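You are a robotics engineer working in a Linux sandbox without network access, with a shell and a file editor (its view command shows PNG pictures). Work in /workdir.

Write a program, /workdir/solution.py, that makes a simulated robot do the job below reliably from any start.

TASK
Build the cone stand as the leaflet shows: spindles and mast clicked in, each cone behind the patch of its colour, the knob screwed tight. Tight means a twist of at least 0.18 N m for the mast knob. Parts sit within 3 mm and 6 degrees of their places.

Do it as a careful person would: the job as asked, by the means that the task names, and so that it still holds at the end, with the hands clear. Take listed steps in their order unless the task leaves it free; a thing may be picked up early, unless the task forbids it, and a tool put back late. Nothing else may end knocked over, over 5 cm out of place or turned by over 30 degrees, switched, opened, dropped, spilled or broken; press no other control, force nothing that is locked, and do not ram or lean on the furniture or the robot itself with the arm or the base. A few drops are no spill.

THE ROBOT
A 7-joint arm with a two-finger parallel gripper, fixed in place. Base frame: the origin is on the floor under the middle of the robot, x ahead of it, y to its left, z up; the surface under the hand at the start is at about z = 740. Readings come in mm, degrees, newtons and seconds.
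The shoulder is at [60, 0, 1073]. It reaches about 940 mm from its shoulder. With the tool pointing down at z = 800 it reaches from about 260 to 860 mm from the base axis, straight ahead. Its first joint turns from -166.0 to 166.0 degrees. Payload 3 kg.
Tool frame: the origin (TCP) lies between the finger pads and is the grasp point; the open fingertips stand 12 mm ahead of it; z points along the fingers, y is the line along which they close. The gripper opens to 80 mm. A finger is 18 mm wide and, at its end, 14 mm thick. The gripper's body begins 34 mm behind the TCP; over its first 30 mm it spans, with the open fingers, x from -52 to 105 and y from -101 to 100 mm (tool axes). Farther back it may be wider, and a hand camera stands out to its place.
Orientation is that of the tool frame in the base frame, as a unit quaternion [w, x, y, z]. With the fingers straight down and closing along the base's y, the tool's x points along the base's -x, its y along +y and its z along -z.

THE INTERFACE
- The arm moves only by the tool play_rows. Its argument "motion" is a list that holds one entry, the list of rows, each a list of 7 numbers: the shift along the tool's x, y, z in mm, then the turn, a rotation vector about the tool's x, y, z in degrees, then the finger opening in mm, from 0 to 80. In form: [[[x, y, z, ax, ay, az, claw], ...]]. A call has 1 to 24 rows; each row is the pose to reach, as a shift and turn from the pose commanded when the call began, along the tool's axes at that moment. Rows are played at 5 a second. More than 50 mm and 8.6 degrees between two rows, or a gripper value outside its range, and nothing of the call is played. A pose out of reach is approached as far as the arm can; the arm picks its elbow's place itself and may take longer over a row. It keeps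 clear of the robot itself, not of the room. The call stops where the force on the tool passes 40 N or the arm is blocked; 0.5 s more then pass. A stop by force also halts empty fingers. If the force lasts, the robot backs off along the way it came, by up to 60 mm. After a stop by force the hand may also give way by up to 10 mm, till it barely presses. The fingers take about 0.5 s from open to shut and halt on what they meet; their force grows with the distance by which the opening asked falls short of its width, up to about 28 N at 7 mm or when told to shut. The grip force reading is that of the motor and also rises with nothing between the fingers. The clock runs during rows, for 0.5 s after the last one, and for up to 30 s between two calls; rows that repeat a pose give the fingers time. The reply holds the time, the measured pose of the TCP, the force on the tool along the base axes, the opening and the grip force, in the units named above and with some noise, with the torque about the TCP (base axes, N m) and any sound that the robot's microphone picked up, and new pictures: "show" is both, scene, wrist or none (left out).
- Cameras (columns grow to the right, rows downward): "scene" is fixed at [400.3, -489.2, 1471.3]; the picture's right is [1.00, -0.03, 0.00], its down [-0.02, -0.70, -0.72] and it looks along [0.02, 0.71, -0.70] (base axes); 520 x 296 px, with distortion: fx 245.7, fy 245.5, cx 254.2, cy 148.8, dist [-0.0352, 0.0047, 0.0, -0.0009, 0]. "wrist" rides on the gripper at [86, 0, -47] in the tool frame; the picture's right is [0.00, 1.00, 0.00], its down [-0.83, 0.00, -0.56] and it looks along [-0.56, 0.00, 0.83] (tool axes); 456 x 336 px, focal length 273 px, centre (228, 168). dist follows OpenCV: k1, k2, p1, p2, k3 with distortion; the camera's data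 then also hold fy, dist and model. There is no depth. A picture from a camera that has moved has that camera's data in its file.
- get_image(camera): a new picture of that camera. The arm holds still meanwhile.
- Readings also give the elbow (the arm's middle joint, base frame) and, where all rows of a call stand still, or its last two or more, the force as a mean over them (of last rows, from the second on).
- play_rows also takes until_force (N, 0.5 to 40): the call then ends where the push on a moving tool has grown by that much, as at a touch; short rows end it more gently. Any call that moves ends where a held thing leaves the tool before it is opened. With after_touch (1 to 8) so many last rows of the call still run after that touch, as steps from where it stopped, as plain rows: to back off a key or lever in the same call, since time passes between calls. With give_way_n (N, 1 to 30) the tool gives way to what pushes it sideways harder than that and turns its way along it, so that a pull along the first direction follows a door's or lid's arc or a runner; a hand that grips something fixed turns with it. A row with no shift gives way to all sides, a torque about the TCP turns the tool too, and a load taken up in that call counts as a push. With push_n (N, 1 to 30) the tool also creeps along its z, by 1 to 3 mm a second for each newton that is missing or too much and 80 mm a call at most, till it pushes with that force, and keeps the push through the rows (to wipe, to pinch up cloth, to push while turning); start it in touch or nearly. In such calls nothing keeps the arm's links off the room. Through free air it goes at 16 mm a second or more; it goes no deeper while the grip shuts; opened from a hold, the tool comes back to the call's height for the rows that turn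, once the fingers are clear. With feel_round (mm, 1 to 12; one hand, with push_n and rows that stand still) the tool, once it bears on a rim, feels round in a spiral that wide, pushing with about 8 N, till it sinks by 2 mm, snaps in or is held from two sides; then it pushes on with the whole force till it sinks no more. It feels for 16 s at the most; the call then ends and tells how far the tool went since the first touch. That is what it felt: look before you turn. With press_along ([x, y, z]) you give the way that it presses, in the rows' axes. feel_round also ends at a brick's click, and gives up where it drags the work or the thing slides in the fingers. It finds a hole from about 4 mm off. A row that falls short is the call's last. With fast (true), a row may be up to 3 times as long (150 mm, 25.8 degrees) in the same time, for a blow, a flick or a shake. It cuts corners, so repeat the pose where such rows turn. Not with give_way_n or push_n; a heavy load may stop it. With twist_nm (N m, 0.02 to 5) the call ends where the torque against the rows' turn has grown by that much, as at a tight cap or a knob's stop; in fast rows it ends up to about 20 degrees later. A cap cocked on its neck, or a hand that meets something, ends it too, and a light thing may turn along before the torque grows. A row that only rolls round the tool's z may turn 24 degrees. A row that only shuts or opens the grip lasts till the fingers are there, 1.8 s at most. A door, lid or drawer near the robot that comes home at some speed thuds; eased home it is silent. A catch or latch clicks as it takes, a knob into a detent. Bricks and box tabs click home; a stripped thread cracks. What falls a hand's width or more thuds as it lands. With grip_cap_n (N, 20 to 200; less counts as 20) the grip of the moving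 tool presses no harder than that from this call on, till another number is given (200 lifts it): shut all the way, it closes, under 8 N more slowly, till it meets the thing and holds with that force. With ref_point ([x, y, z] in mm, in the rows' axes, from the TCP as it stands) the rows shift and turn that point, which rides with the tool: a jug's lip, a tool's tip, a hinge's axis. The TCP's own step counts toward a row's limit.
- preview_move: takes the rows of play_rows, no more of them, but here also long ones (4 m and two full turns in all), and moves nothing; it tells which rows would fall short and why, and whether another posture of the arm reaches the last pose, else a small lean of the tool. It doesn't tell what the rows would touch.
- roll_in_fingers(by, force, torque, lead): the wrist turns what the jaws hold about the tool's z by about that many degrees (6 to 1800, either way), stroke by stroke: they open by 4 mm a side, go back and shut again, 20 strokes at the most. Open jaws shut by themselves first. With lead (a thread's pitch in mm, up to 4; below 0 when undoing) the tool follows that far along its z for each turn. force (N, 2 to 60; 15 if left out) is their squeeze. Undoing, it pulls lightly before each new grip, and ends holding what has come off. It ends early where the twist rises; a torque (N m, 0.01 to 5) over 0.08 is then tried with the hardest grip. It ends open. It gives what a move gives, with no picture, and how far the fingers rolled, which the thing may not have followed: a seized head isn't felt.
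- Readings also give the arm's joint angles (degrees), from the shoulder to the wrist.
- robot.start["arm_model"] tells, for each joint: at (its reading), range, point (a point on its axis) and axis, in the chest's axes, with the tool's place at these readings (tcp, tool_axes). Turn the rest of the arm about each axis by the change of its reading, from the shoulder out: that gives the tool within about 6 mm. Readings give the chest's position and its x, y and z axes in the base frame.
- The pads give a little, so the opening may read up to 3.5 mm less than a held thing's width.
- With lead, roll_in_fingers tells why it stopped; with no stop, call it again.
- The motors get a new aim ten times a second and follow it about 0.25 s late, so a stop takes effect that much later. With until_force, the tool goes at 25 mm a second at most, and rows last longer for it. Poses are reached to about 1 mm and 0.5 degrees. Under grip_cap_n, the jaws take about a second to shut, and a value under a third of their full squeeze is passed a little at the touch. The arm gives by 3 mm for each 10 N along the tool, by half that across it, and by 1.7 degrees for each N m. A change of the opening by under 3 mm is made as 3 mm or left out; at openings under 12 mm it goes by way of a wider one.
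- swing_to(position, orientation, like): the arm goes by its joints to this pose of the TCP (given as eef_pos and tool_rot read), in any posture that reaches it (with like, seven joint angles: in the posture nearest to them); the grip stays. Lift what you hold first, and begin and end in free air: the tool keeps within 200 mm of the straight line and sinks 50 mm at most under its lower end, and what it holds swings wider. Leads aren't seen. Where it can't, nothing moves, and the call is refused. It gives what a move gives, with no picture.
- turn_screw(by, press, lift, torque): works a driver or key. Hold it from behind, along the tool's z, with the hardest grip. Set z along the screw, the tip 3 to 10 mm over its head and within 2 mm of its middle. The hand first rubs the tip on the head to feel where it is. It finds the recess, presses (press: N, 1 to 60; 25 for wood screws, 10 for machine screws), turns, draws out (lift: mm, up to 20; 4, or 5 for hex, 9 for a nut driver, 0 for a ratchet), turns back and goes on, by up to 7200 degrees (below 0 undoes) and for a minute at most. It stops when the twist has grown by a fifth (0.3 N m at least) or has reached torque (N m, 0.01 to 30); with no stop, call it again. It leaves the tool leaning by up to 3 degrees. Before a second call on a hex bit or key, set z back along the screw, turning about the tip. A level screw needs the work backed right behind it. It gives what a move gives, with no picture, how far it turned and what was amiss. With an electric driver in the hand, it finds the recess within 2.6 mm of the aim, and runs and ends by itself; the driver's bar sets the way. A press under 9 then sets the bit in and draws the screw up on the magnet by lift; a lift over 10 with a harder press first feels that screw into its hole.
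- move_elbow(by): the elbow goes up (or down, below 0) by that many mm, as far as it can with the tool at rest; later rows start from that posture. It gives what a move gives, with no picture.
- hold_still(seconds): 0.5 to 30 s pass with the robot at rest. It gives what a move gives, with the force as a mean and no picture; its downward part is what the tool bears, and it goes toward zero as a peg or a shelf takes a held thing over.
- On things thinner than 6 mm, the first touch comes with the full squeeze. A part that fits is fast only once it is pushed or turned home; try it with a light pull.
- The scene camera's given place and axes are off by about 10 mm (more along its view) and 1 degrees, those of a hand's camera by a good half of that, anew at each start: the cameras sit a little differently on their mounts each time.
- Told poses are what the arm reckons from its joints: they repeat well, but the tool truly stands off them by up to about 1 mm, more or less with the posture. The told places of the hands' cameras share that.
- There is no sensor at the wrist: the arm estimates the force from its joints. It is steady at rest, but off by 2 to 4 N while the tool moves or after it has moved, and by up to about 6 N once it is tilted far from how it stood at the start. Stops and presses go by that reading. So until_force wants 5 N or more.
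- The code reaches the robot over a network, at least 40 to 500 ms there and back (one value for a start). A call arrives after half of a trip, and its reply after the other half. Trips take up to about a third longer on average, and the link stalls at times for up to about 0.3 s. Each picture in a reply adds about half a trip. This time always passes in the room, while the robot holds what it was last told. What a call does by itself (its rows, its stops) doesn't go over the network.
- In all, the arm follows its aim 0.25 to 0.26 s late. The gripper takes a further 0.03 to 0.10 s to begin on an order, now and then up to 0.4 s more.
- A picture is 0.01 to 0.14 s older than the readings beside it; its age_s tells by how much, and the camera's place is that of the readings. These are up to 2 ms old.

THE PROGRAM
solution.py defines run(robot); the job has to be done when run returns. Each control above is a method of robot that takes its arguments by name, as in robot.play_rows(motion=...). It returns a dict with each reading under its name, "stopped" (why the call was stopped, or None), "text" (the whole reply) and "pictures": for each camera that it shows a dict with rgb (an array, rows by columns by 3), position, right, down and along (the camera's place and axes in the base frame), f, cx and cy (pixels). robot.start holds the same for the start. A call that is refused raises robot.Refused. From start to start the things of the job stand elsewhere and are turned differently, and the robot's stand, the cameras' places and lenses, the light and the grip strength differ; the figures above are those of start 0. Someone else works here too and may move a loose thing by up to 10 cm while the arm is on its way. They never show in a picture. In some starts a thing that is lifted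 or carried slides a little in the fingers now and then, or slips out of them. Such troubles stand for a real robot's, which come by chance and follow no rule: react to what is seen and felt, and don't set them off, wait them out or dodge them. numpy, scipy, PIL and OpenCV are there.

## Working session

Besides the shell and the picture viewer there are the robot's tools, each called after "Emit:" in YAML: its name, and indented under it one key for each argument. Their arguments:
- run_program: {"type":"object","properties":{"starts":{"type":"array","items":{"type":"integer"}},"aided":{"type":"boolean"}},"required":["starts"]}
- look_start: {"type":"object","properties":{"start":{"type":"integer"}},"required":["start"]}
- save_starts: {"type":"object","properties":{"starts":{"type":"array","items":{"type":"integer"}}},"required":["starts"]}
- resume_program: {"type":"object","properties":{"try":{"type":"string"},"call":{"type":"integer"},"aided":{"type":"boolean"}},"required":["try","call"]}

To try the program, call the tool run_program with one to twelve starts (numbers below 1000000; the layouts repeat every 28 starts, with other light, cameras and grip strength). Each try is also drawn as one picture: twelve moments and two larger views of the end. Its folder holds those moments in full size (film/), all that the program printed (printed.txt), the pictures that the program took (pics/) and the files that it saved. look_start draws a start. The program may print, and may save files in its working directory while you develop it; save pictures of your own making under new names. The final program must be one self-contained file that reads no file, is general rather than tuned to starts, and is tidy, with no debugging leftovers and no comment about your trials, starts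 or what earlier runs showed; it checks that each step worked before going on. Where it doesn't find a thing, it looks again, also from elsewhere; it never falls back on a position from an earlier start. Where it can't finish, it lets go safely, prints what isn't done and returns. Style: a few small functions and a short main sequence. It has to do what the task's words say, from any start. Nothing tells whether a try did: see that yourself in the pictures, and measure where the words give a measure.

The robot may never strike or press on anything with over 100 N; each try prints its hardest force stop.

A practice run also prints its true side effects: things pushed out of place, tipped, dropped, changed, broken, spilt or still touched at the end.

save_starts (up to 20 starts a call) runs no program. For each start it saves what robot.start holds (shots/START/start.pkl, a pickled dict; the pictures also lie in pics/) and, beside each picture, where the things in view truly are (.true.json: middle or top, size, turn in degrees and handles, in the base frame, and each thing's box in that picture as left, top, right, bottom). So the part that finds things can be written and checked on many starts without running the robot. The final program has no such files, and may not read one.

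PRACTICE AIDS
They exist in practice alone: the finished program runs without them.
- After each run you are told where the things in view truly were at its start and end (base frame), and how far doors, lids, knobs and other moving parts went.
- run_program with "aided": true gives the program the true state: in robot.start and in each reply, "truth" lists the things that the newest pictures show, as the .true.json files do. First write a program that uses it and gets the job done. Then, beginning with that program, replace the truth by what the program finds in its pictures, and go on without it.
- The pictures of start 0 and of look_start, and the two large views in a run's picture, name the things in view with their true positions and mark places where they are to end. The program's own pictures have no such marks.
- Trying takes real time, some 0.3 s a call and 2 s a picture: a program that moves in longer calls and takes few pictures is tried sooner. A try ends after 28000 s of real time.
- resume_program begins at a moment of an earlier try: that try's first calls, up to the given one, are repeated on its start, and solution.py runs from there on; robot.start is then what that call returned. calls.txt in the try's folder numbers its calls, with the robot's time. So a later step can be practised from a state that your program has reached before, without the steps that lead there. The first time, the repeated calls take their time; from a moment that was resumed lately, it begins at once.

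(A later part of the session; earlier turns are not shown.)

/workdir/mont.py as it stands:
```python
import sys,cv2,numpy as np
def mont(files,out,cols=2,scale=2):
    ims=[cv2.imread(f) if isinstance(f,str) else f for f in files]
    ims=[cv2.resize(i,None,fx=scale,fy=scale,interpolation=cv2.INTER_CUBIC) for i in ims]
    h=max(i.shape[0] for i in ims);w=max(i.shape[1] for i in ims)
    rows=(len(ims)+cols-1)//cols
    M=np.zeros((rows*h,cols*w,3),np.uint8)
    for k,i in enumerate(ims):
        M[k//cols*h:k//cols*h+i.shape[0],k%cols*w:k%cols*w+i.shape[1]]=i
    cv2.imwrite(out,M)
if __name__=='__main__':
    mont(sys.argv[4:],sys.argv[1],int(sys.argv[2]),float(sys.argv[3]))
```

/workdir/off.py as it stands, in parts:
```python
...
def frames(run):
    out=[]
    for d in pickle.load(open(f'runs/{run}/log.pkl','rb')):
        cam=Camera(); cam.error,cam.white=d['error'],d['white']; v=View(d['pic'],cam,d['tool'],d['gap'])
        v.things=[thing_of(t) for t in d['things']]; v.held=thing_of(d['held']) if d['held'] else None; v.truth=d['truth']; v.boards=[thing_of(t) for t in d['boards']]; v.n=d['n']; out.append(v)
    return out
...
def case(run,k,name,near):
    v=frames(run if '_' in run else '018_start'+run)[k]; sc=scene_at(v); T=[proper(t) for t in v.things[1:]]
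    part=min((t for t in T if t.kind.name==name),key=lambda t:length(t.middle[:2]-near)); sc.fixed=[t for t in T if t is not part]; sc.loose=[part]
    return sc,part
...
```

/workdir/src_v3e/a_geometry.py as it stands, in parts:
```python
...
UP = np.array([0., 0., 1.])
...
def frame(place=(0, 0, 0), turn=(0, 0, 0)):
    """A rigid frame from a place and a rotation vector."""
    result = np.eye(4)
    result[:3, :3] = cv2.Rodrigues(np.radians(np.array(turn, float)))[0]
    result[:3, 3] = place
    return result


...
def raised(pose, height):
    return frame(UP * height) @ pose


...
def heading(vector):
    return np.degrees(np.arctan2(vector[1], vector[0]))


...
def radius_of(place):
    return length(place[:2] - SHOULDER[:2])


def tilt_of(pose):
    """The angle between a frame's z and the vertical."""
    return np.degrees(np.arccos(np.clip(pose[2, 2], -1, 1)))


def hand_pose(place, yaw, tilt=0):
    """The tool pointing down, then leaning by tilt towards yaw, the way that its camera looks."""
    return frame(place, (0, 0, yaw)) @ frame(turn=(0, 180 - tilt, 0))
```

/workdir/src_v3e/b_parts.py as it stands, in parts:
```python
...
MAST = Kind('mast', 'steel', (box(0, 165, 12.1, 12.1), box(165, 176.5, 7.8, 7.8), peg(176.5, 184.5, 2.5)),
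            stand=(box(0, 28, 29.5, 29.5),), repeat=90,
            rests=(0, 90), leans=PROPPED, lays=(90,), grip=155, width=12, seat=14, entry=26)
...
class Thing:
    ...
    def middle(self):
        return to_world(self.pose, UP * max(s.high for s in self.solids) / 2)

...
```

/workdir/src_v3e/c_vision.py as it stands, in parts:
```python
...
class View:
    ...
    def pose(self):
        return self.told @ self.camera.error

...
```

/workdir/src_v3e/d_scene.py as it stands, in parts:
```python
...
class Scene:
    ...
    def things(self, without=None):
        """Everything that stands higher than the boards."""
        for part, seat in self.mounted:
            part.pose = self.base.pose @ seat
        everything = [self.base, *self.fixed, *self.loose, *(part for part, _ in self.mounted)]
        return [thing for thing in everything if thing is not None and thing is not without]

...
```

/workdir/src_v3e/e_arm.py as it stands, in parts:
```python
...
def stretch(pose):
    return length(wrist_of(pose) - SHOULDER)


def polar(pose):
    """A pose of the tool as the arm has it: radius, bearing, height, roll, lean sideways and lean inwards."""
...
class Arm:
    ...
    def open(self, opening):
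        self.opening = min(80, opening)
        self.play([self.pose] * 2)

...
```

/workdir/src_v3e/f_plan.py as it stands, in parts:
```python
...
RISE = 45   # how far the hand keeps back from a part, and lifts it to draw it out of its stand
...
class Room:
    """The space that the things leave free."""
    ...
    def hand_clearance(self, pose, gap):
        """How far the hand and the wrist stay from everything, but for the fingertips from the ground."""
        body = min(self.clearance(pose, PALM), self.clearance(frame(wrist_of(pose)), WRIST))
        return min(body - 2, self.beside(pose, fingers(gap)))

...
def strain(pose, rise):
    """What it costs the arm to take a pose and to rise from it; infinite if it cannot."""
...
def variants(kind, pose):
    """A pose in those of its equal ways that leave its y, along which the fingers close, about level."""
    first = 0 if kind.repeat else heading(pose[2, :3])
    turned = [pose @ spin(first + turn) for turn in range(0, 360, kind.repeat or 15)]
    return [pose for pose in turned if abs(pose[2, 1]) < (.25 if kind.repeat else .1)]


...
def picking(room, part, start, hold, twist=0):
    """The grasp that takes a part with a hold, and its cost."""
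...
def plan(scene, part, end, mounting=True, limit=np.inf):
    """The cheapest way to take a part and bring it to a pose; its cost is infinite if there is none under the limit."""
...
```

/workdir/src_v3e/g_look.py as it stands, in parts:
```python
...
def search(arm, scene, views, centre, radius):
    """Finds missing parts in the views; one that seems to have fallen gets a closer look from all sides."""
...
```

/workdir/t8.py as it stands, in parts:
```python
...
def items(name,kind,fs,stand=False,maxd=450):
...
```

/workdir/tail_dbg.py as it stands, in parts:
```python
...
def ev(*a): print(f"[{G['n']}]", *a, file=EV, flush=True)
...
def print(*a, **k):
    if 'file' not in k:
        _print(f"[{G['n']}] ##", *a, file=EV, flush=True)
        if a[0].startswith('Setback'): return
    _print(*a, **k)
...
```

```bash
cd /workdir && tail -n 25 runs/022_start35/ev.txt | cut -c1-220; grep -n "GAVE" runs/022_start35/ev.txt; cat off.py t26.py t50.py
```

```text
[909] CONE t=2402.5 at[788.6 123.2 797.9] T0>0 c0.0 lean0/0 r739/40>700/55 s652/612 d0 tw0 q3=14.8
[912]   confirm cone #227 q0.72 [ 0.5 -0.1  0. ] [-0. -0. -0.] true[-1.1  0.8  0.1] T0
[916]   gap 40.2
[923]   hand #228 q0.70/0.70 n1 [ 0.  0.  0.  0.  0. -0.] gap 40.2 true[-0.7 -0.   0.1] T0
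[923]   confirm base #228 q0.88 [ 0.2 -0.2 -0. ] [0.  0.  0.1] true[-0.8  0.5  0.2] T0
[925]   in True [ 0.4  0.3 -0.1] [-3.5, -1.7, 0.8]
[928]   shows_seated cone #229 q0.75 [ 0.1 -0.2  0.4] [ 0.4  0.1 -0. ] true[-0.9  1.1 -0.4] T0
[928] ## Setback: the next part is not to be had.
[940]   confirm base #233 q0.91 [-0.2  0.2 -0.1] [ 0.  0. -0.] true[-0.6  0.3  0.3] T0
[940] ## Setback: the next part is not to be had.
[953]   confirm base #237 q0.90 [-0.1  0.   0.1] [ 0.  0. -0.] true[-0.5  0.3  0.3] T0
[953] ## Setback: the next part is not to be had.
[965]   confirm base #241 q0.89 [0.1 0.  0.1] [ 0.  0. -0.] true[-0.7  0.3  0.2] T0
[965] ## Setback: the next part is not to be had.
[979]   confirm base #245 q0.90 [-0.1 -0.  -0.1] [ 0.  0. -0.] true[-0.6  0.3  0.2] T0
[979] ## Setback: the next part is not to be had.
[993]   confirm base #249 q0.90 [ 0. -0. -0.] [0. 0. 0.] true[-0.6  0.3  0.3] T0
[993] ## Setback: the next part is not to be had.
[1006]   confirm base #253 q0.89 [-0.  -0.1  0. ] [0. 0. 0.] true[-0.6  0.4  0.2] T0
[1006] ## Setback: the next part is not to be had.
[1019]   confirm base #257 q0.90 [0.  0.  0.1] [ 0.  0. -0.] true[-0.6  0.4  0.1] T0
[1019] ## Setback: the next part is not to be had.
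[1019] ## GAVE UP [('mast', 0)]
[1021] ## Stopped: too many setbacks. Not done: spindle, mast, guide bar, knob
[1023] end 2668.4 773
99:[634] ## GAVE UP [('spindle', -118)]
194:[1019] ## GAVE UP [('mast', 0)]
import pickle,glob,sys,time
exec(''.join(open(f).read() for f in sorted(glob.glob('src/[a-z]_*.py'))))
from mont import mont
np.set_printoptions(precision=2,suppress=True,linewidth=200)
def tool_of(l):
    T=frame(l['eef_pos']); T[:3,:3]=Rotation.from_quat(np.roll(l['tool_rot'],-1)).as_matrix(); return T
def load(f):
    L=pickle.load(open(f,'rb')); cam=Camera(); T={}
    for n,r,l in L:
        for t in r.get('truth',[]): T[(t['name'],tuple(t['centre']))]=t
    return cam,{n:View(r['pictures']['wrist'],cam,tool_of(l),l['finger_gap']) for n,r,l in L},list(T.values())
def draw(v,things,others=(),sc=2):
    im=cv2.resize(v.rgb[:,:,::-1],None,fx=sc,fy=sc,interpolation=cv2.INTER_CUBIC)
    for c in cv2.findContours(v.free(),cv2.RETR_LIST,cv2.CHAIN_APPROX_SIMPLE)[0]: cv2.polylines(im,[(c*sc).astype(np.int32)],True,(255,255,0))
    for t in things:
        P=outline(t,v,[o for o in others if o is not t])[0]
        for u in v.project(to_world(t.pose,P)): cv2.circle(im,tuple(int(round(a)) for a in (u+.5)*sc-.5),1,(0,255,0),-1)
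    return im
def crop(v,t,others=(),size=400,both=True):
    u=v.project(t.points()); c=(u.min(0)+u.max(0))/2; h=max((u.max(0)-u.min(0)).max()/2*1.25,12); sc=size/2/h
    M=np.array([[sc,0,size/2-c[0]*sc],[0,sc,size/2-c[1]*sc]]); im=cv2.warpAffine(v.rgb[:,:,::-1],M,(size,size),flags=cv2.INTER_CUBIC)
    P,Tn=outline(t,v,[o for o in others if o is not t])
    if len(P):
        P=to_world(t.pose,P); e,n,ok=nearest_edges(v,P,Tn@t.pose[:3,:3].T,2)
        for u,k,o in zip(v.project(P),e,ok): cv2.circle(im,tuple(int(round(a)) for a in M@[*u,1]),1,(0,255,0) if o and length(u-k)<1 else (0,0,255),-1)
    return im
NM={'dish':'cone dish','holder':'cone holder','cone':'overlock cone','spindle':'spindle','mast':'square mast','guide bar':'thread guide bar','knob':'mast knob'}
KINDS={k.name:k for k in (SPINDLE,DISH,HOLDER,CONE,MAST,BAR,KNOB)}
def scene_of(s,cam=None):
    d=pickle.load(open(f'scenes/{s}.pkl','rb')); sc=Scene()
    if cam: sc.camera=cam
    sc.camera.error,sc.camera.white=d['error'],d['white']; sc.base=Thing(BASE,d['base']); sc.table=d['base'][2,3]
    sc.boards=[Thing(Kind('board','board',(Solid(*a),)),p) for a,p in d['boards']]; sc.fixed=[Thing(LEAFLET,p) for p in d['fixed']]
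    sc.cones={x:replace(CONE,colour=c) for x,c in d['cones'].items()}
    sc.loose=[Thing(KINDS[n] if n!='cone' else [k for k in sc.cones.values() if k.colour==c][0],p,i) for n,c,p,i in d['loose']]
    return sc
def thing_of(d):
    n,c,sol,p,i=d; c='steel' if c=='thin' else c; k=KINDS.get(n) or {'base':BASE,'leaflet':LEAFLET}.get(n) or Kind(n,c,())
    return Thing(replace(k,colour=c,solids=tuple(Solid(*s) for s in sol)),p,i)
def frames(run):
    out=[]
    for d in pickle.load(open(f'runs/{run}/log.pkl','rb')):
        cam=Camera(); cam.error,cam.white=d['error'],d['white']; v=View(d['pic'],cam,d['tool'],d['gap'])
        v.things=[thing_of(t) for t in d['things']]; v.held=thing_of(d['held']) if d['held'] else None; v.truth=d['truth']; v.boards=[thing_of(t) for t in d['boards']]; v.n=d['n']; out.append(v)
    return out
def truth_near(v,t,r=60):
    T=[x for x in v.truth or [] if x['name']==dict(NM,base='cone stand base').get(t.kind.name)]
    x=min(T,key=lambda x:length(x['centre']-t.middle),default=None)
    return x if x and length(x['centre']-t.middle)<r else None
def raw(run): return pickle.load(open(f'runs/{run}/log.pkl','rb'))
def scene_at(v):
    sc=Scene(); sc.camera=v.camera; sc.base=v.things[0]; sc.table=sc.base.pose[2,3]; sc.boards=v.boards; sc.fixed=v.things[1:]; return sc
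def same_cam(V):
    for v in V: v.camera=V[-1].camera
    return V
def triang(V,U):
    A=np.zeros((3,3));b=np.zeros(3)
    for v,u in zip(V,U):
        d=v.pose[:3,:3]@np.r_[(np.array(u)-v.centre)/v.f,1]; d/=length(d); M=np.eye(3)-np.outer(d,d); A+=M; b+=M@v.pose[:3,3]
    return np.linalg.solve(A,b)
def scene_at(v):
    sc=Scene(); sc.camera=v.camera; sc.base=Thing(BASE,v.things[0].pose); sc.table=sc.base.pose[2,3]; sc.boards=v.boards; sc.fixed=v.things[1:]; return sc
def proper(t):
    k=KINDS.get(t.kind.name)
    if k is CONE: t.kind=replace(CONE,colour=t.kind.colour)
    elif k and len(t.kind.solids)==len(k.solids) and abs(t.kind.solids[0].high-k.solids[0].high)<1: t.kind=k
    elif k: t.kind=replace(k,solids=k.stand)
    if t.kind.name=='leaflet': t.kind=LEAFLET
    return t
def case(run,k,name,near):
    v=frames(run if '_' in run else '018_start'+run)[k]; sc=scene_at(v); T=[proper(t) for t in v.things[1:]]
    part=min((t for t in T if t.kind.name==name),key=lambda t:length(t.middle[:2]-near)); sc.fixed=[t for t in T if t is not part]; sc.loose=[part]
    return sc,part
CASES={'h6':('6',90,'holder',(536,523),-118),'h13':('13',82,'holder',(629,415),-118),'s10':('10',48,'spindle',(612,437),-118),'s15':('15',70,'spindle',(667,111),118),
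 'm13':('13',128,'mast',(833,190),0),'k6':('6',160,'knob',(782,212),0),'s4':('4',48,'spindle',(746,632),-118)}

CASES.update({'m6':('020_start6',116,'mast',(780,382),0),'c9':('020_start9',227,'cone',(730,185),-48),'c15':('020_start15',208,'cone',(693,56),-48),'c12':('020_start12',261,'cone',(718,23),-48)})
CASES['m6']=('020_start6',115,'mast',(780,382),0)
CASES.update({'m31':('022_start31',134,'mast',(909,299),0),'m52':('022_start52',243,'mast',(869,328),0),'m39':('022_start39',197,'mast',(751,315),0),'s38':('022_start38',107,'spindle',(492,547),-118),'c51':('022_start51',199,'cone',(856,143),48)})
from t25 import *
ims=[]
for n in sys.argv[1:] or CASES:
    sc,p,seat=get(n); o=[]
    im=np.full((300,300,3),255,np.uint8); c=p.middle.copy()
    def pts(P,col):
        for q in P: cv2.circle(im,(int(150-(q[1]-c[1])*.6),int(150-(q[0]-c[0])*.6)),0,col,-1)
    for t in sc.things(p)+sc.boards: P=t.points(); pts(P[P[:,2]<770],(200,200,200)); pts(P[P[:,2]>=770],(90,90,90))
    for it in range(3):
        t0=time.time(); pts(p.points(),[(0,0,255),(0,160,0),(255,0,0)][it])
        g=plan(sc,p,seat)
        if g.cost==np.inf: g=plan_detour(sc,p,seat)
        if g.cost==np.inf: g=plan_rescue(sc,p,seat)
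        if g.cost<np.inf:
            P=squared(g.start,g.hold,g.twist)@g.hold; pts(to_world(P,skin(fingers(opening_for(p,P))+PALM[:1])[::3]),(255,160,0)); o.append(f'plan {g.cost:.0f} z{g.hold[2,3]:.0f} tw{g.twist} lean{180-tilt_of(P):.0f} op{opening_for(p,P):.0f} T{tilt_of(g.end):.0f} ({time.time()-t0:.0f}s)'); break
        t0=time.time(); e=plan_push(sc,p)
        if not e: o.append('NO PUSH'); break
        d=(e[1]-e[0])[:3,3]; o.append(f'push {d[:2].round()} lean{180-tilt_of(e[0]):.0f} roll{polar(e[0])[3]:.0f} ({time.time()-t0:.0f}s)'); pts(to_world(e[0],skin(fingers(0)[::2])),(255,0,255))
        p.pose=frame(d*(1-4/length(d)))@p.pose; P=p.points(); p.pose=raised(p.pose,-(P[:,2]-sc.ground(P)).min())
    print(n,o,flush=True); cv2.putText(im,n,(4,16),0,.6,(0,0,0),2); ims.append(im)
mont(ims,'v/a.png',4,1)
from t25 import *
for n in sys.argv[1:]:
    sc,p,seat=get(n); kind=p.kind; room=Room(sc,p); print('==',n,p.middle,f'T{tilt_of(p.pose):.0f} r{radius_of(p.middle):.0f}',sorted([(round(float(t.distance(p.points()).min())),t.kind.name) for t in sc.things(p)+sc.boards])[:4])
    for z in np.linspace(12,kind.grip,5):
      best=[]
      for st in variants(kind,p.pose):
       for twist in (0,-20,20,-40,40):
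        for tilt in range(-180,180,10):
            hold=hand_pose((0,0,z),0,tilt); sq=squared(st,hold,twist); pose=sq@hold
            if 180-tilt_of(pose)>65: continue
            g=opening_for(p,pose,twist) if twist or kind.name!='cone' else 2*np.interp(z,(13.7,90),(25.7,18.2))+2+PLAY
            pose,strip=bite(room,kind,sq,hold,g)
            c=[room.clearance(pose,PALM)-2,room.clearance(frame(wrist_of(pose)),WRIST)-2,room.beside(pose,fingers(g)),strip-2,(REACH-stretch(raised(pose,RISE)))/3, 30 if strain(pose,0)<np.inf else -9, 80-g]
            best.append((min(c),twist,180-tilt_of(pose),np.round(c,1),polar(pose)[3]))
      for b in sorted(best,key=lambda b:-b[0])[:1]: print(f'   z{z:.0f} tw{b[1]:.0f} lean{b[2]:.0f} palm/wrist/fing/strip/reach/strain/gap',b[3],f'roll {b[4]:.0f}')
```

```bash
cd /workdir && grep -n -i "mast\|gave\|find" runs/022_start35/ev.txt | cut -c1-200 | head -40; cat t25.py; cat mock2.py; grep -l "" runs/019_start*/printed.txt | tr '\n' ' '; ls runs | tr '\n' ' '
```

```text
1:[5]   find_base base #0 q0.47 [ 8.1 -3.2  0.4] [ 0.   0.  -6.9] true[ 7.5 11.9 12.6] T0
2:[5]   find_base base #0 q0.39 [-0.8  1.9  1. ] [0.  0.  0.5] true[ 8.4 10.  -1.2] T0
3:[5]   find_base base #0 q0.12 [-5.1  4.8 -0.8] [0.  0.  9.8] 
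4:[5]   find_base base #0 q0.21 [ 2.9  0.6 -1.9] [ 0.   0.  -0.9] 
5:[7]   find_base base #1 q0.55 [12.7 13.2  4.4] [0.  0.  1.4] true[-4.  -2.9  8.6] T0
6:[7]   find_base base #1 q0.76 [2.6 0.3 0.1] [0. 0. 0.] true[-6.7 -3.2 -4.3] T0
8:[53]   find_base base #17 q0.67 [-1.9  0.1 -0.9] [0.  0.  1.4] true[-0.7  0.7 13.9] T0
9:[53]   find_base base #17 q0.87 [ 0.2 -0.2  0.5] [ 0.  0. -0.] true[-0.9  0.9  0.7] T0
21:[120]   find spindle #36 ['[872.9 457.3 743.6] T90 ']  
39:[180]   find spindle #48 ['[760.8 393.8 756.3] T114 true[-1.8  2.2 -2.3] T74']  
64:[262]   find spindle #67 ['[873.3 458.9 743.2] T90 ']  
70:[287]   find spindle #75 [] MISSING [([701.0, 281.0, 794.0], 0), ([781.0, 334.0, 794.0], 180)]
72:[324]   find spindle #87 [] MISSING [([701.0, 281.0, 794.0], 0), ([781.0, 334.0, 794.0], 180)]
73:[358]   find spindle #99 [] MISSING [([701.0, 281.0, 794.0], 0), ([781.0, 334.0, 794.0], 180)]
76:[374]   find spindle #103 [] MISSING [([701.0, 281.0, 794.0], 0), ([781.0, 334.0, 794.0], 180)]
79:[410]   find spindle #115 [] MISSING [([701.0, 281.0, 794.0], 0), ([781.0, 334.0, 794.0], 180)]
80:[447]   find spindle #127 [] MISSING [([701.0, 281.0, 794.0], 0), ([781.0, 334.0, 794.0], 180)]
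84:[463]   find spindle #131 [] MISSING [([701.0, 281.0, 794.0], 0), ([781.0, 334.0, 794.0], 180)]
87:[498]   find spindle #143 [] MISSING [([701.0, 281.0, 794.0], 0), ([781.0, 334.0, 794.0], 180)]
88:[532]   find spindle #155 [] MISSING [([701.0, 281.0, 794.0], 0), ([781.0, 334.0, 794.0], 180)]
91:[547]   find spindle #159 [] MISSING [([701.0, 281.0, 794.0], 0), ([781.0, 334.0, 794.0], 180)]
94:[588]   find spindle #171 ['[835.1 355.9 795.6] T2 true[-54.1 -21.9  -1.6] T180']  
96:[598]   find spindle #175 [] MISSING [([701.0, 281.0, 794.0], 0), ([781.0, 334.0, 794.0], 180)]
97:[634]   find spindle #187 [] MISSING [([701.0, 281.0, 794.0], 0), ([781.0, 334.0, 794.0], 180)]
99:[634] ## GAVE UP [('spindle', -118)]
113:[681]   find dish #195 ['[410.1 416.5 752.3] T0 ']  
138:[780]   find holder #209 ['[537.4 593.  765.3] T0 true[-0.4  0.  -0.3] T0']  
165:[886]   find cone #223 ['[919.3 136.5 797.7] T0 true[-0.3  0.5  0.3] T0']  
194:[1019] ## GAVE UP [('mast', 0)]
195:[1021] ## Stopped: too many setbacks. Not done: spindle, mast, guide bar, knob
from off import *
import pickle,os
if not os.path.exists('cases.pkl'):
    D={}
    for n,c in CASES.items():
        sc,p=case(*c[:4]); pk=lambda t:(t.kind.name,t.kind.colour,[tuple(s) for s in t.kind.solids],t.pose,t.in_stand)
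        D[n]=dict(base=sc.base.pose,boards=[pk(t) for t in sc.boards],fixed=[pk(t) for t in sc.fixed],part=pk(p),x=c[4])
    pickle.dump(D,open('cases.pkl','wb'))
def get(n):
    d=pickle.load(open('cases.pkl','rb'))[n]; sc=Scene(); sc.base=Thing(BASE,d['base']); sc.table=d['base'][2,3]; sc.boards=[thing_of(t) for t in d['boards']]
    sc.fixed=[proper(thing_of(t)) for t in d['fixed']]; p=proper(thing_of(d['part'])); sc.loose=[p]; return sc,p,sc.base.pose@frame((d['x'],0,p.kind.seat))
if __name__=='__main__':
  for n in sys.argv[1:] or CASES:
    sc,p,seat=get(n); kind=p.kind; room=Room(sc,p); print('==',n,p.middle,f'T{tilt_of(p.pose):.0f} r{radius_of(p.middle):.0f}',sorted([(round(float(t.distance(p.points()).min())),t.kind.name) for t in sc.things(p)+sc.boards])[:4])
    best=[]
    for z in np.linspace(8,kind.grip,5):
      for st in variants(kind,p.pose):
        for tilt in range(-180,180,5):
            hold=hand_pose((0,0,z),0,tilt); pose=st@hold
            if 180-tilt_of(pose)>65: continue
            pose,strip=bite(room,kind,st,hold); g=kind.width+PLAY
            c=[room.clearance(pose,PALM)-2,room.clearance(frame(wrist_of(pose)),WRIST)-2,room.beside(pose,fingers(g)),strip-2,(REACH-stretch(raised(pose,RISE)))/3]
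            best.append((min(c),z,180-tilt_of(pose),np.round(c,1),picking(room,p,st,hold),polar(pose)[3]))
    for b in sorted(best,key=lambda b:-b[0])[:2]: print(f'   z{b[1]:.0f} lean{b[2]:.0f} palm/wrist/fing/strip/reach',b[3],f'cost {b[4]:.1f} roll {b[5]:.0f}')
import sys
a=sys.argv[1:]; sys.argv=sys.argv[:1]
exec(open('mock.py').read())
_c=off.choose
def choose(scene,planner,step,parts):
    t=time.time(); e,g=_c(scene,planner,step,parts)
    if parts: print('  ',planner.__name__,step[0][0].name,len(parts),e and e[1],g and round(g.cost,1),g and round(tilt_of(g.start)),round(time.time()-t),'s',flush=True)
    return e,g
off.choose=choose
for n in a:
    sc=scene_of(n); off.fit=lambda *a,**k:.9; off.take_stock=lambda *a:0; off.Scene=lambda:sc
    off.survey=lambda arm,scene:sc.cones; r=R(sc); t0=time.time(); run(r); print(n,r.n,'calls',round(r.t),'s sim',round(time.time()-t0),'s cpu')
runs/019_start14/printed.txt runs/019_start17/printed.txt runs/019_start18/printed.txt runs/019_start19/printed.txt runs/019_start21/printed.txt runs/019_start22/printed.txt runs/019_start23/printed.txt runs/019_start24/printed.txt runs/019_start25/printed.txt runs/019_start26/printed.txt runs/019_start4/printed.txt runs/019_start7/printed.txt 002_start1 004_start0 005_start1 006_start1 007_start1 008_start1 009_start1 010_start1 011_start14 011_start16 011_start17 011_start20 011_start22 011_start4 011_start7 011_start8 012_start0 012_start12 012_start14 012_start16 012_start17 012_start18 012_start2 012_start20 012_start22 012_start25 012_start7 012_start8 013_start1 013_start20 014_start1 014_start20 015_start10 015_start2 015_start3 015_start5 015_start6 015_start9 016_start1 017_start1 017_start14 017_start16 017_start2 017_start20 017_start7 017_start8 017_start9 018_start0 018_start10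 018_start11 018_start12 018_start13 018_start15 018_start3 018_start4 018_start5 018_start6 019_start14 019_start17 019_start18 019_start19 019_start21 019_start22 019_start23 019_start24 019_start25 019_start26 019_start4 019_start7 020_start0 020_start1 020_start12 020_start13 020_start15 020_start16 020_start2 020_start27 020_start5 020_start6 020_start8 020_start9 021_start8 022_start31 022_start32 022_start35 022_start38 022_start39 022_start42 022_start45 022_start47 022_start49 022_start51 022_start52 022_start54 
```

```bash
cd /workdir && export OMP_NUM_THREADS=1 && cat > t60.py <<'P'
from off import *
V=frames('022_start35'); v=V[229]
sc,p=case('022_start35',229,'mast',(943,214))
print(p.middle,tilt_of(p.pose),p.in_stand,radius_of(p.middle),[ (t.kind.name,t.middle.round()) for t in sc.things(p)])
seat=sc.base.pose@frame((0,0,14))
for f in (plan,plan_detour,plan_rescue):
    t=time.time(); g=f(sc,p,seat); print(f.__name__,g.cost,time.time()-t)
room=Room(sc,p)
for st in variants(MAST,p.pose):
    for tilt in range(-60,61,10):
        hold=hand_pose((0,0,155),0,tilt); pose=st@hold
        if stretch(raised(pose,RISE))<730: print(round(heading(st[:3,0])),tilt,polar(pose).round(),round(stretch(raised(pose,RISE))),strain(pose,RISE),[round(room.hand_clearance(pose@frame(-b*UP),24)) for b in (0,22,45)],picking(room,p,st,hold).cost)
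P
python3 t60.py; grep -n "MAST" runs/019_start7/ev.txt runs/017_start7/ev.txt runs/012_start7/ev.txt | cut -c1-200
```

```text
[942.84 213.62 839.76] 0.0 True 908.3138776545267 [('base', array([742., 307., 760.])), ('leaflet', array([673., 742., 874.])), ('spindle', array([602., 552., 758.])), ('spindle', array([562., 592., 758.])), ('spindle', array([522., 631., 758.])), ('spindle', array([483., 671., 758.])), ('cone', array([845., 195., 798.])), ('dish', array([515., 450., 752.])), ('guide bar', array([937.,  38., 754.])), ('knob', array([769.,  40., 757.])), ('holder', array([537., 593., 765.])), ('spindle', array([840., 372., 794.])), ('spindle', array([782., 333., 794.])), ('spindle', array([702., 280., 794.])), ('dish', array([840., 372., 774.])), ('dish', array([782., 333., 774.])), ('dish', array([702., 280., 774.])), ('holder', array([840., 372., 790.])), ('holder', array([782., 333., 790.])), ('holder', array([702., 280., 790.])), ('cone', array([840., 372., 823.])), ('cone', array([782., 333., 823.])), ('cone', array([702., 280., 823.]))]
plan inf 0.04221224784851074
plan_detour inf 2.0503997802734375e-05
plan_rescue inf 0.784278392791748
45 40 [908.  14. 903.  32.  21. -34.] 723 inf [16, 28, 28] inf
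45 50 [908.  14. 903.  32.  26. -43.] 709 inf [4, 19, 28] inf
45 60 [908.  14. 903.  32.  31. -51.] 701 inf [0, 6, 23] inf
-135 -60 [908.  14. 903. 212.  31. -51.] 701 inf [28, 28, 28] inf
-135 -50 [908.  14. 903. 212.  26. -43.] 709 inf [28, 28, 28] inf
-135 -40 [908.  14. 903. 212.  21. -34.] 723 inf [28, 28, 28] inf
runs/019_start7/ev.txt:146:[532] MAST t=1140.9 at[942.2 214.  840.8] T0>0 c12.5 lean50/50 r908/31>751/-81 s712/654 d0 tw0 q3=-7.1grep: runs/012_start7/ev.txt: No such file or directory
```

```bash
cd /workdir && export OMP_NUM_THREADS=1 && cat > t60.py <<'P'
from off import *
sc,p=case('022_start35',229,'mast',(943,214))
sc.fixed=[t for t in sc.fixed if not (t.kind.name=='cone' and t.middle[2]<810)]
seat=sc.base.pose@frame((0,0,14))
home=p.pose
for dx in (-2,0,1,2,4,6,10,15):
  for dy in (0,):
    p.pose=frame((dx,0,0))@home
    g=plan(sc,p,seat); print(dx,g.cost, g.part and polar(g.start@g.hold).round(), g.part and polar(g.end@g.hold).round())
p.pose=home
room=Room(sc,p)
for st in variants(MAST,p.pose):
    for tilt in range(-70,71,5):
        hold=hand_pose((0,0,155),0,tilt); pose=st@hold
        if stretch(raised(pose,RISE))<720: print(round(heading(st[:3,0])),tilt,polar(pose).round(),round(stretch(pose),1),round(stretch(raised(pose,RISE)),1),round(stretch(pose@frame(-RISE*UP)),1),strain(pose,RISE),[round(room.hand_clearance(pose@frame(-b*UP),24)) for b in (0,22,45)],picking(room,p,st,hold).cost)
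P
python3 t60.py
```

```text
-2 12.382964606501126 [906.  14. 903.  32.  26. -43.] [747.  24. 909. -81. -49.  -8.]
0 13.04667943914194 [908.  14. 903.  32.  29. -47.] [747.  24. 909. -81. -54.  -9.]
1 13.13850577079483 [909.  14. 903.  32.  29. -47.] [747.  24. 909. -81. -54.  -9.]
2 13.230337608091277 [910.  14. 903.  32.  29. -47.] [747.  24. 909. -81. -54.  -9.]
4 inf None None
6 inf None None
10 inf None None
15 inf None None
45 45 [908.  14. 903.  32.  24. -38.] 718.2 715.4 690.2 inf [28, 28, 28] inf
45 50 [908.  14. 903.  32.  26. -43.] 712.9 709.2 682.4 inf [28, 28, 28] inf
45 55 [908.  14. 903.  32.  29. -47.] 708.8 704.4 676.2 7.046430556632954 [28, 28, 28] 7.046430556632954
45 60 [908.  14. 903.  32.  31. -51.] 705.9 700.7 671.5 inf [28, 28, 28] inf
45 65 [908.  14. 903.  32.  34. -55.] 703.9 698.1 668.2 inf [28, 28, 28] inf
45 70 [908.  14. 903.  32.  37. -60.] 702.7 696.4 666.1 inf [28, 28, 28] inf
-135 -70 [908.  14. 903. 212.  37. -60.] 702.7 696.4 666.1 inf [28, 28, 28] inf
-135 -65 [908.  14. 903. 212.  34. -55.] 703.9 698.1 668.2 inf [28, 28, 28] inf
-135 -60 [908.  14. 903. 212.  31. -51.] 705.9 700.7 671.5 inf [28, 28, 28] inf
-135 -55 [908.  14. 903. 212.  29. -47.] 708.8 704.4 676.2 inf [28, 28, 28] inf
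-135 -50 [908.  14. 903. 212.  26. -43.] 712.9 709.2 682.4 inf [28, 28, 28] inf
-135 -45 [908.  14. 903. 212.  24. -38.] 718.2 715.4 690.2 inf [28, 28, 28] inf
```

```bash
cd /workdir && python3 - <<'P'
import re,glob,collections
H=collections.defaultdict(list)
for f in sorted(glob.glob('runs/0[12][0-9]_start*/ev.txt')):
    if f[5:8]<'018': continue
    kind=None; L=open(f).read().split('\n')
    for i,l in enumerate(L):
        m=re.match(r'\[\d+\] ([A-Z ]+) t=',l)
        if m: kind=m.group(1)
        m=re.search(r'in (True|False) \[(.*?)\]',l)
        if m:
            z=float(m.group(2).split()[2]); H[kind].append((z,m.group(1)[0],f[5:-7]))
for k,v in H.items():
    z=sorted(v); print(k,len(v),collections.Counter((round(a),b) for a,b,_ in v).most_common(30))
print([x for x in H['SPINDLE'] if x[0]>6],[x for x in H['MAST'] if x[0]>6])
P
cat t52.py t53.py t45.py t41.py
```

```text
SPINDLE 164 [((1, 'T'), 82), ((2, 'T'), 58), ((0, 'T'), 8), ((-1, 'T'), 6), ((12, 'T'), 3), ((12, 'F'), 1), ((14, 'F'), 1), ((15, 'F'), 1), ((10, 'T'), 1), ((4, 'T'), 1), ((11, 'T'), 1), ((17, 'T'), 1)]
DISH 154 [((30, 'T'), 95), ((31, 'T'), 11), ((29, 'T'), 9), ((48, 'T'), 7), ((36, 'T'), 5), ((45, 'T'), 4), ((33, 'T'), 4), ((39, 'T'), 3), ((16, 'T'), 3), ((15, 'T'), 2), ((42, 'T'), 2), ((32, 'T'), 2), ((47, 'T'), 2), ((35, 'T'), 2), ((49, 'T'), 1), ((44, 'T'), 1), ((38, 'T'), 1)]
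HOLDER 148 [((18, 'T'), 50), ((15, 'T'), 41), ((14, 'T'), 7), ((16, 'T'), 7), ((17, 'T'), 5), ((45, 'T'), 5), ((27, 'T'), 4), ((36, 'T'), 4), ((19, 'T'), 3), ((33, 'T'), 2), ((22, 'T'), 2), ((0, 'T'), 2), ((24, 'T'), 2), ((21, 'T'), 2), ((20, 'T'), 2), ((42, 'T'), 2), ((46, 'T'), 2), ((1, 'T'), 2), ((34, 'T'), 1), ((28, 'T'), 1), ((39, 'T'), 1), ((2, 'T'), 1)]
CONE 142 [((0, 'T'), 120), ((-1, 'T'), 14), ((1, 'T'), 3), ((15, 'T'), 1), ((20, 'T'), 1), ((7, 'T'), 1), ((14, 'T'), 1), ((2, 'T'), 1)]
MAST 29 [((1, 'T'), 20), ((2, 'T'), 6), ((0, 'T'), 2), ((-1, 'T'), 1)]
GUIDE BAR 29 [((0, 'T'), 25), ((1, 'T'), 4)]
KNOB 27 [((5, 'T'), 22), ((4, 'T'), 3), ((6, 'T'), 2)]
[(12.1, 'F', '019_start25'), (14.0, 'F', '019_start25'), (15.1, 'F', '019_start25'), (10.4, 'T', '019_start26'), (11.6, 'T', '020_start1'), (12.0, 'T', '022_start32'), (11.2, 'T', '022_start47'), (11.7, 'T', '022_start51'), (16.8, 'T', '022_start54')] []
from rods import *
def cases():
    for c in pickle.load(open('sp22.pkl','rb')):
        V=views_of(c['frames']); v=V[-1]; sc=scene_at(v); T=[proper(t) for t in v.things[1:]]; x=c['truth']
        sc.fixed=[t for t in T if not(t.kind is SPINDLE and length(t.middle-x['centre'])<14)]
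        best=None
        for yaw in range(0,360,10):
            p=frame(x['centre'],(0,0,yaw))@frame(turn=(0,x['tilt'],0))@frame(-40*UP); ax=to_world(p,np.linspace(2,78,12)[:,None]*UP)
            s=sum(steel_along(w,ax[None],SPINDLE).sum() for w in V)
            if best is None or s>best[0]: best=s,p
        yield c,V,sc,Thing(SPINDLE,best[1])
if __name__=='__main__':
    ims=[]
    for j,(c,V,sc,t) in enumerate(cases()):
        q=trace(t,V,sc.things(),(2,2,1,3,3,4)); d=t.middle-c['truth']['centre']
        print(j,c['run'],c['k'],f"h{V[0].tool[2,3]:.0f} q{q:.2f}",d.round(0),c['truth']['tilt'],flush=True)
        im=np.vstack([strip(v,t,150,30) for v in V]); cv2.putText(im,f"{j} {q:.2f}",(2,10),0,.4,(0,0,255),1); ims.append(np.pad(im,((2,2),(2,2),(0,0))))
    mont(ims,'v/a.png',12,1)
from t52 import *
# why is a real spindle not found: guesses near the truth
for j,(c,V,sc,t) in enumerate(cases()):
    if str(j) not in sys.argv[1:]: continue
    cen=np.mean([w.tool[:3,3] for w in V],0); sc.missing=[SPINDLE]; print('==',j,t.middle,tilt_of(t.pose))
    for tilts in ([90],SPINDLE.leans):
        for i,(vote,g) in enumerate(islice(sc.guesses(SPINDLE,tilts,V,cen,300),30)):
            if length(g.middle-t.middle)<30:
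                m,T=g.middle,tilt_of(g.pose); q=sc.examine(g,V); print(' ',len(tilts),i,f'{vote:.2f}',(m-t.middle).round(0),round(T),f'q{q:.2f}',(g.middle-t.middle).round(0),round(tilt_of(g.pose)),sc.may_lie(g,4),sc.has_room(g))
from rods import *
# t45.py prefix : re-find after each recorded drop
def load_find(f):
    c=pickle.load(open(f,'rb')); V=views_of(c['frames']); v=V[3]; sc=scene_at(v); T=[proper(t) for t in v.things[1:]]
    sc.fixed=[t for t in T if t.kind.name!='leaflet' or c['run']>='020']
    return c,V,sc
def kinds_for(c,sc):
    if c['name']!='cone': return [KINDS[c['name']]]
    L=raw(c['run']); return [proper(thing_of(next(d['held'] for d in L[c['k']::-1] if d['held'] and d['held'][0]=='cone'))).kind] if 0 else [k for k in {proper(thing_of(t)).kind for t in L[22]['things'] if t[0]=='cone'} if k not in [t.kind for t in sc.fixed]]
if __name__=='__main__':
  ims=[]
  for f in sorted(sum((glob.glob(f'finds/{a}*') for a in sys.argv[1:]),[])):
    c,V,sc=load_find(f); sc.missing=kinds_for(c,sc); t0=time.time(); cen=np.mean([w.tool[:3,3] for w in V[:4]],0); n=4
    found=sc.find_missing(V[:4],cen,300)
    if sc.missing and len(V)>4: found+=sc.find_missing(V,sc.base.middle,650); n=16
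    tr=[x for T in c['later'] for x in T or [] if x['name']==NM[c['name']]]
    def cmp(t):
        x=min(tr,key=lambda x:length(x['centre']-t.middle),default=None)
        return f"{t.middle.round(0)} T{tilt_of(t.pose):.0f} q{sc.measure(t,V[:n]):.2f} "+(f"{(x['centre']-t.middle).round(0)} T{x['tilt']}" if x and length(x['centre']-t.middle)<40 else '?')
    print(f[6:-4],n,[cmp(t) for t in found],f'{time.time()-t0:.0f}s','' if found else sorted({(tuple(x['centre']),x['tilt']) for x in tr if x['tilt']>10}),flush=True)
    v=max(V[:n],key=lambda v:sum(v.shows(t.points()).mean() for t in found)) if found else V[1]
    im=crop(v,found[0],sc.things(found[0]),200) if found else cv2.resize(v.rgb[:,:,::-1],(200,200)); cv2.putText(im,f[-16:-4],(2,12),0,.45,(0,0,255),1); ims.append(im)
  mont(ims,f'v/f_{sys.argv[1]}.png',8,1)
from rods import *
REAL={5,6,7,10,32,62,63,99,102,103,104,106,81,92,96}; NOT={38,67,87}; ph=[]; ims=[]
for j,(c,V,sc,part) in enumerate(rod_cases()):
    real=(c['truth'] is not None or j in REAL) and j not in NOT
    if tilt_of(part.pose)<20: continue
    q=sc.examine(part,V); x=c['truth']
    if real: print(j,c['name'][:4],f'{q:.2f}',part.middle.round(0),round(tilt_of(part.pose)),(x['centre']-part.middle).round(1) if x else '',x['tilt'] if x else '','' if sc.may_lie(part,4) else 'NOLIE')
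    else: ph.append((round(float(q),2),j))
    if str(j) in sys.argv[1:]: ims+=[crop(v,part,sc.things(part),230) for v in V]
print(sorted(ph)[::-1][:6])
if ims: mont(ims,'v/a.png',8,1)
```

```bash
cd /workdir && for r in 019_start26 020_start1 022_start32 022_start47 022_start51 022_start54; do echo == $r; grep -n -B4 -A5 -E "in True \[ *[-0-9.]+ +[-0-9.]+ +(1[0-2]\.[0-9 ]|16\.8)\]" runs/$r/ev.txt | cut -c1-150 | sed 's/  */ /g' | head -12; done
```

```text
== 019_start26
29-[115] gap 7.1
30-[120] hand #29 q0.70/0.70 n1 [ 0. -0. 0. -0. -0. 0.] gap 7.1 
31-[120] confirm base #29 q0.90 [ 0. -0.2 0.1] [ 0. 0. -0.] true[ 0.2 -0.5 0.3] T0
32-[125] stopped in row 11: touch; the commanded pose now lies on the snap [634.1, 289.9, 832.6] F [-0.3, -0.8, -1.7] gap 7.1
33:[125] in True [ 0.4 0.8 10.4] [-0.3, -0.8, -1.7]
34-[128] shows_seated spindle #30 q0.72 [-0.3 -0.1 -0.7] [ 0.3 -0.1 -0. ] 
35-[128] SPINDLE t=270.0 at[481. 670.9 788. ] T0>0 c1.5 lean10/10 r792/11>591/0 s673/473 d0 tw0 q3=-7.5
36-[131] confirm spindle #31 q0.83 [0.1 0.7 0.1] [ 0. 0. -0.] true[-0.1 -0.6 -0.1] T0
37-[138] gap 7.8
38-[145] hand #32 q0.82/0.82 n1 [ 0. 0. 0. 0. -0. 0.] gap 7.8 true[-0. -0.2 0.2] T0
== 020_start1
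28-[112] gap 6.8
29-[117] hand #28 q0.68/0.81 n24 [ 0. -0. 0. 0. 0. 0.] gap 6.8 true[ -0.6 -0.3 -12.4] T0
30-[117] confirm base #28 q0.84 [-0.1 0.1 -0.1] [ 0. 0. -0.1] true[-0.5 -0.6 -1.1] T0
31-[120] stopped in row 9: touch; the commanded pose now lies on the snap [585.3, 215.7, 835.1] F [-0.3, 0.5, -2.9] gap 6.8
32:[120] in True [ 0.2 -0.1 11.6] [-0.3, 0.5, -2.9]
33-[123] shows_seated spindle #29 q0.71 [-0. 0.2 0.9] [-0.3 0.2 0. ] true[43.7 83.8 -2.2] T0
34-[123] SPINDLE t=255.7 at[493.9 518.1 789.3] T0>0 c0.0 lean0/0 r676/38>516/45 s590/431 d0 tw0 q3=-9.7
35-[126] confirm spindle #30 q0.83 [ 0.4 -0.3 -0. ] [ 0. 0. -0.] true[-0.3 -0.8 -1.3] T0
36-[132] gap 7.8
37-[133] FORCED DROP [544.7 384.2 863.4]
== 022_start32
64-[231] gap 6.2
65-[240] hand #62 q0.00/0.00 n1 [ 0. -0. 0. -0. 0. 0.] gap 6.2 true[ 1.5 -0.6 3.4] T0
66-[244] stopped in row 9: touch; the commanded pose now lies on the [626.1, 287.1, 834.9] F [-1.0, 1.3, 3.2] gap 6.4
67-[246] push 16 {} [ 0.8 -0.4 -0.4] F after [0.9, 2.8, 7.7] clicked False
68:[246] in True [ 1. 0.1 12. ] [0.9, 2.8, 7.7]
69-[248] push 16 {} [-1. -0.3 -1.3] F after [-0.8, 1.7, 1.4] clicked False
70-[249] None snap [626.7, 286.3, 815.0] F [-2.5, -0.7, 21.0] gap 6.7
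71-[250] push 25 {} [ 0.7 -0.2 -18.2] F after [0.4, -0.2, 7.5] clicked True
72-[254] elbow [87.7, 57.8, -50.2, 111.7, -71.0, 47.9, -29.4] [56.8, 42.4, -14.6, 110.9, -93.5, 71.8, -26.5]
73-[266] shows_seated spindle #67 q0.75 [-0.2 -0.1 -1.1] [ 0.2 0.1 -0. ] true[-0.6 0.4 0.5] T0
== 022_start47
32-[116] gap 6.8
33-[121] hand #33 q0.73/0.73 n1 [ 0. 0. 0. -0. 0. -0.] gap 6.8 true[ -0.6 -0.1 -10.6] T0
34-[121] confirm base #33 q0.76 [-0. -0.2 0.1] [ 0. 0. -0.] true[-0.2 0.1 -0.6] T0
35-[126] stopped in row 9: touch; the commanded pose now lies on the [666.7, 212.5, 833.8] F [0.2, 0.4, 2.5] gap 6.8
36:[126] in True [-0.3 0.1 11.2] [0.2, 0.4, 2.5]
37-[127] None snap [667.6, 212.9, 832.5] F [-3.6, -0.4, 14.7] gap 6.8
38-[128] push 16 {} [ 0.8 0.4 -1.3] F after [-1.5, 0.5, 8.8] clicked True
39-[131] shows_seated spindle #34 q0.76 [-0.1 0.2 -1.2] [ 0.2 -0.1 0. ] true[0.3 0.3 0.4] T0
40-[131] SPINDLE t=284.9 at[446.1 494.8 788.9] T0>0 c0.0 lean0/0 r628/51>593/47 s542/507 d0 tw0 q3=-1.3
41-[134] confirm spindle #35 q0.76 [ 0.5 -0.4 -0. ] [ 0. 0. -0.] true[-0.6 -0.3 -0.8] T0
== 022_start51
75-[264] gap 6.5
76-[280] hand #64 q0.00/0.00 n1 [0. 0. 0. 0. 0. 0.] gap 6.5 true[ 0.2 -0.4 3.9] T180
77-[280] confirm base #64 q0.74 [ 0.2 1. -0. ] [0. 0. 0.1] true[-1.2 1.4 -0.3] T0
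78-[284] stopped in row 10: touch; the commanded pose now lies on the [574.3, 270.8, 833.9] F [-0.2, 1.3, -1.4] gap 6.5
79:[284] in True [ 0. -0. 11.7] [-0.2, 1.3, -1.4]
80-[286] push 16 {} [-0.3 1.3 -1.4] F after [-2.6, 1.6, 6.0] clicked False
81-[288] push 25 {} [ 0.1 0.3 -14.1] F after [-3.3, 2.3, 6.7] clicked False
82-[289] None thud [574.3, 272.2, 818.4] F [-1.0, 1.9, -0.8] gap 18.6
83-[302] shows_seated spindle #69 q0.23 [-0.4 0.3 -1.1] [-0.2 -0.4 -0. ] true[55.9 42.3 0.7] T0
84-[302] ## Setback: the spindle is not where it was.
== 022_start54
28-[139] confirm base #34 q0.77 [-0.3 0. 0. ] [0. 0. 0.1] true[-0.2 -0.1 -0.5] T0
29-[142] stopped in row 6: touch; the commanded pose now lies on the [670.7, 377.1, 840.6] F [0.2, -0.7, 4.1] gap 6.3
30-[143] None snap [671.0, 377.8, 839.6] F [-2.5, -2.8, 15.4] gap 6.3
31-[144] push 16 {} [ 0.2 0.6 -1. ] F after [-0.5, -1.8, 10.1] clicked True
32:[144] in True [ 1.5 0.9 16.8] [-0.5, -1.8, 10.1]
33-[148] shows_seated spindle #35 q0.67 [0.2 0.3 0.1] [-0.1 0.3 -0. ] true[-0.5 0.2 -0.8] T0
34-[148] SPINDLE t=361.7 at[600.8 552. 788.9] T0>0 c1.8 lean0/0 r773/67>643/41 s686/556 d0 tw0 q3=-7.0
35-[151] confirm spindle #36 q0.79 [-0.3 0.2 -0. ] [ 0. 0. -0.] true[-0.5 -0.1 -0.9] T0
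36-[155] gap 7.8
37-[157] None thud [621.2, 478.9, 921.9] F [-1.1, -0.3, 3.5] gap 33.0
```

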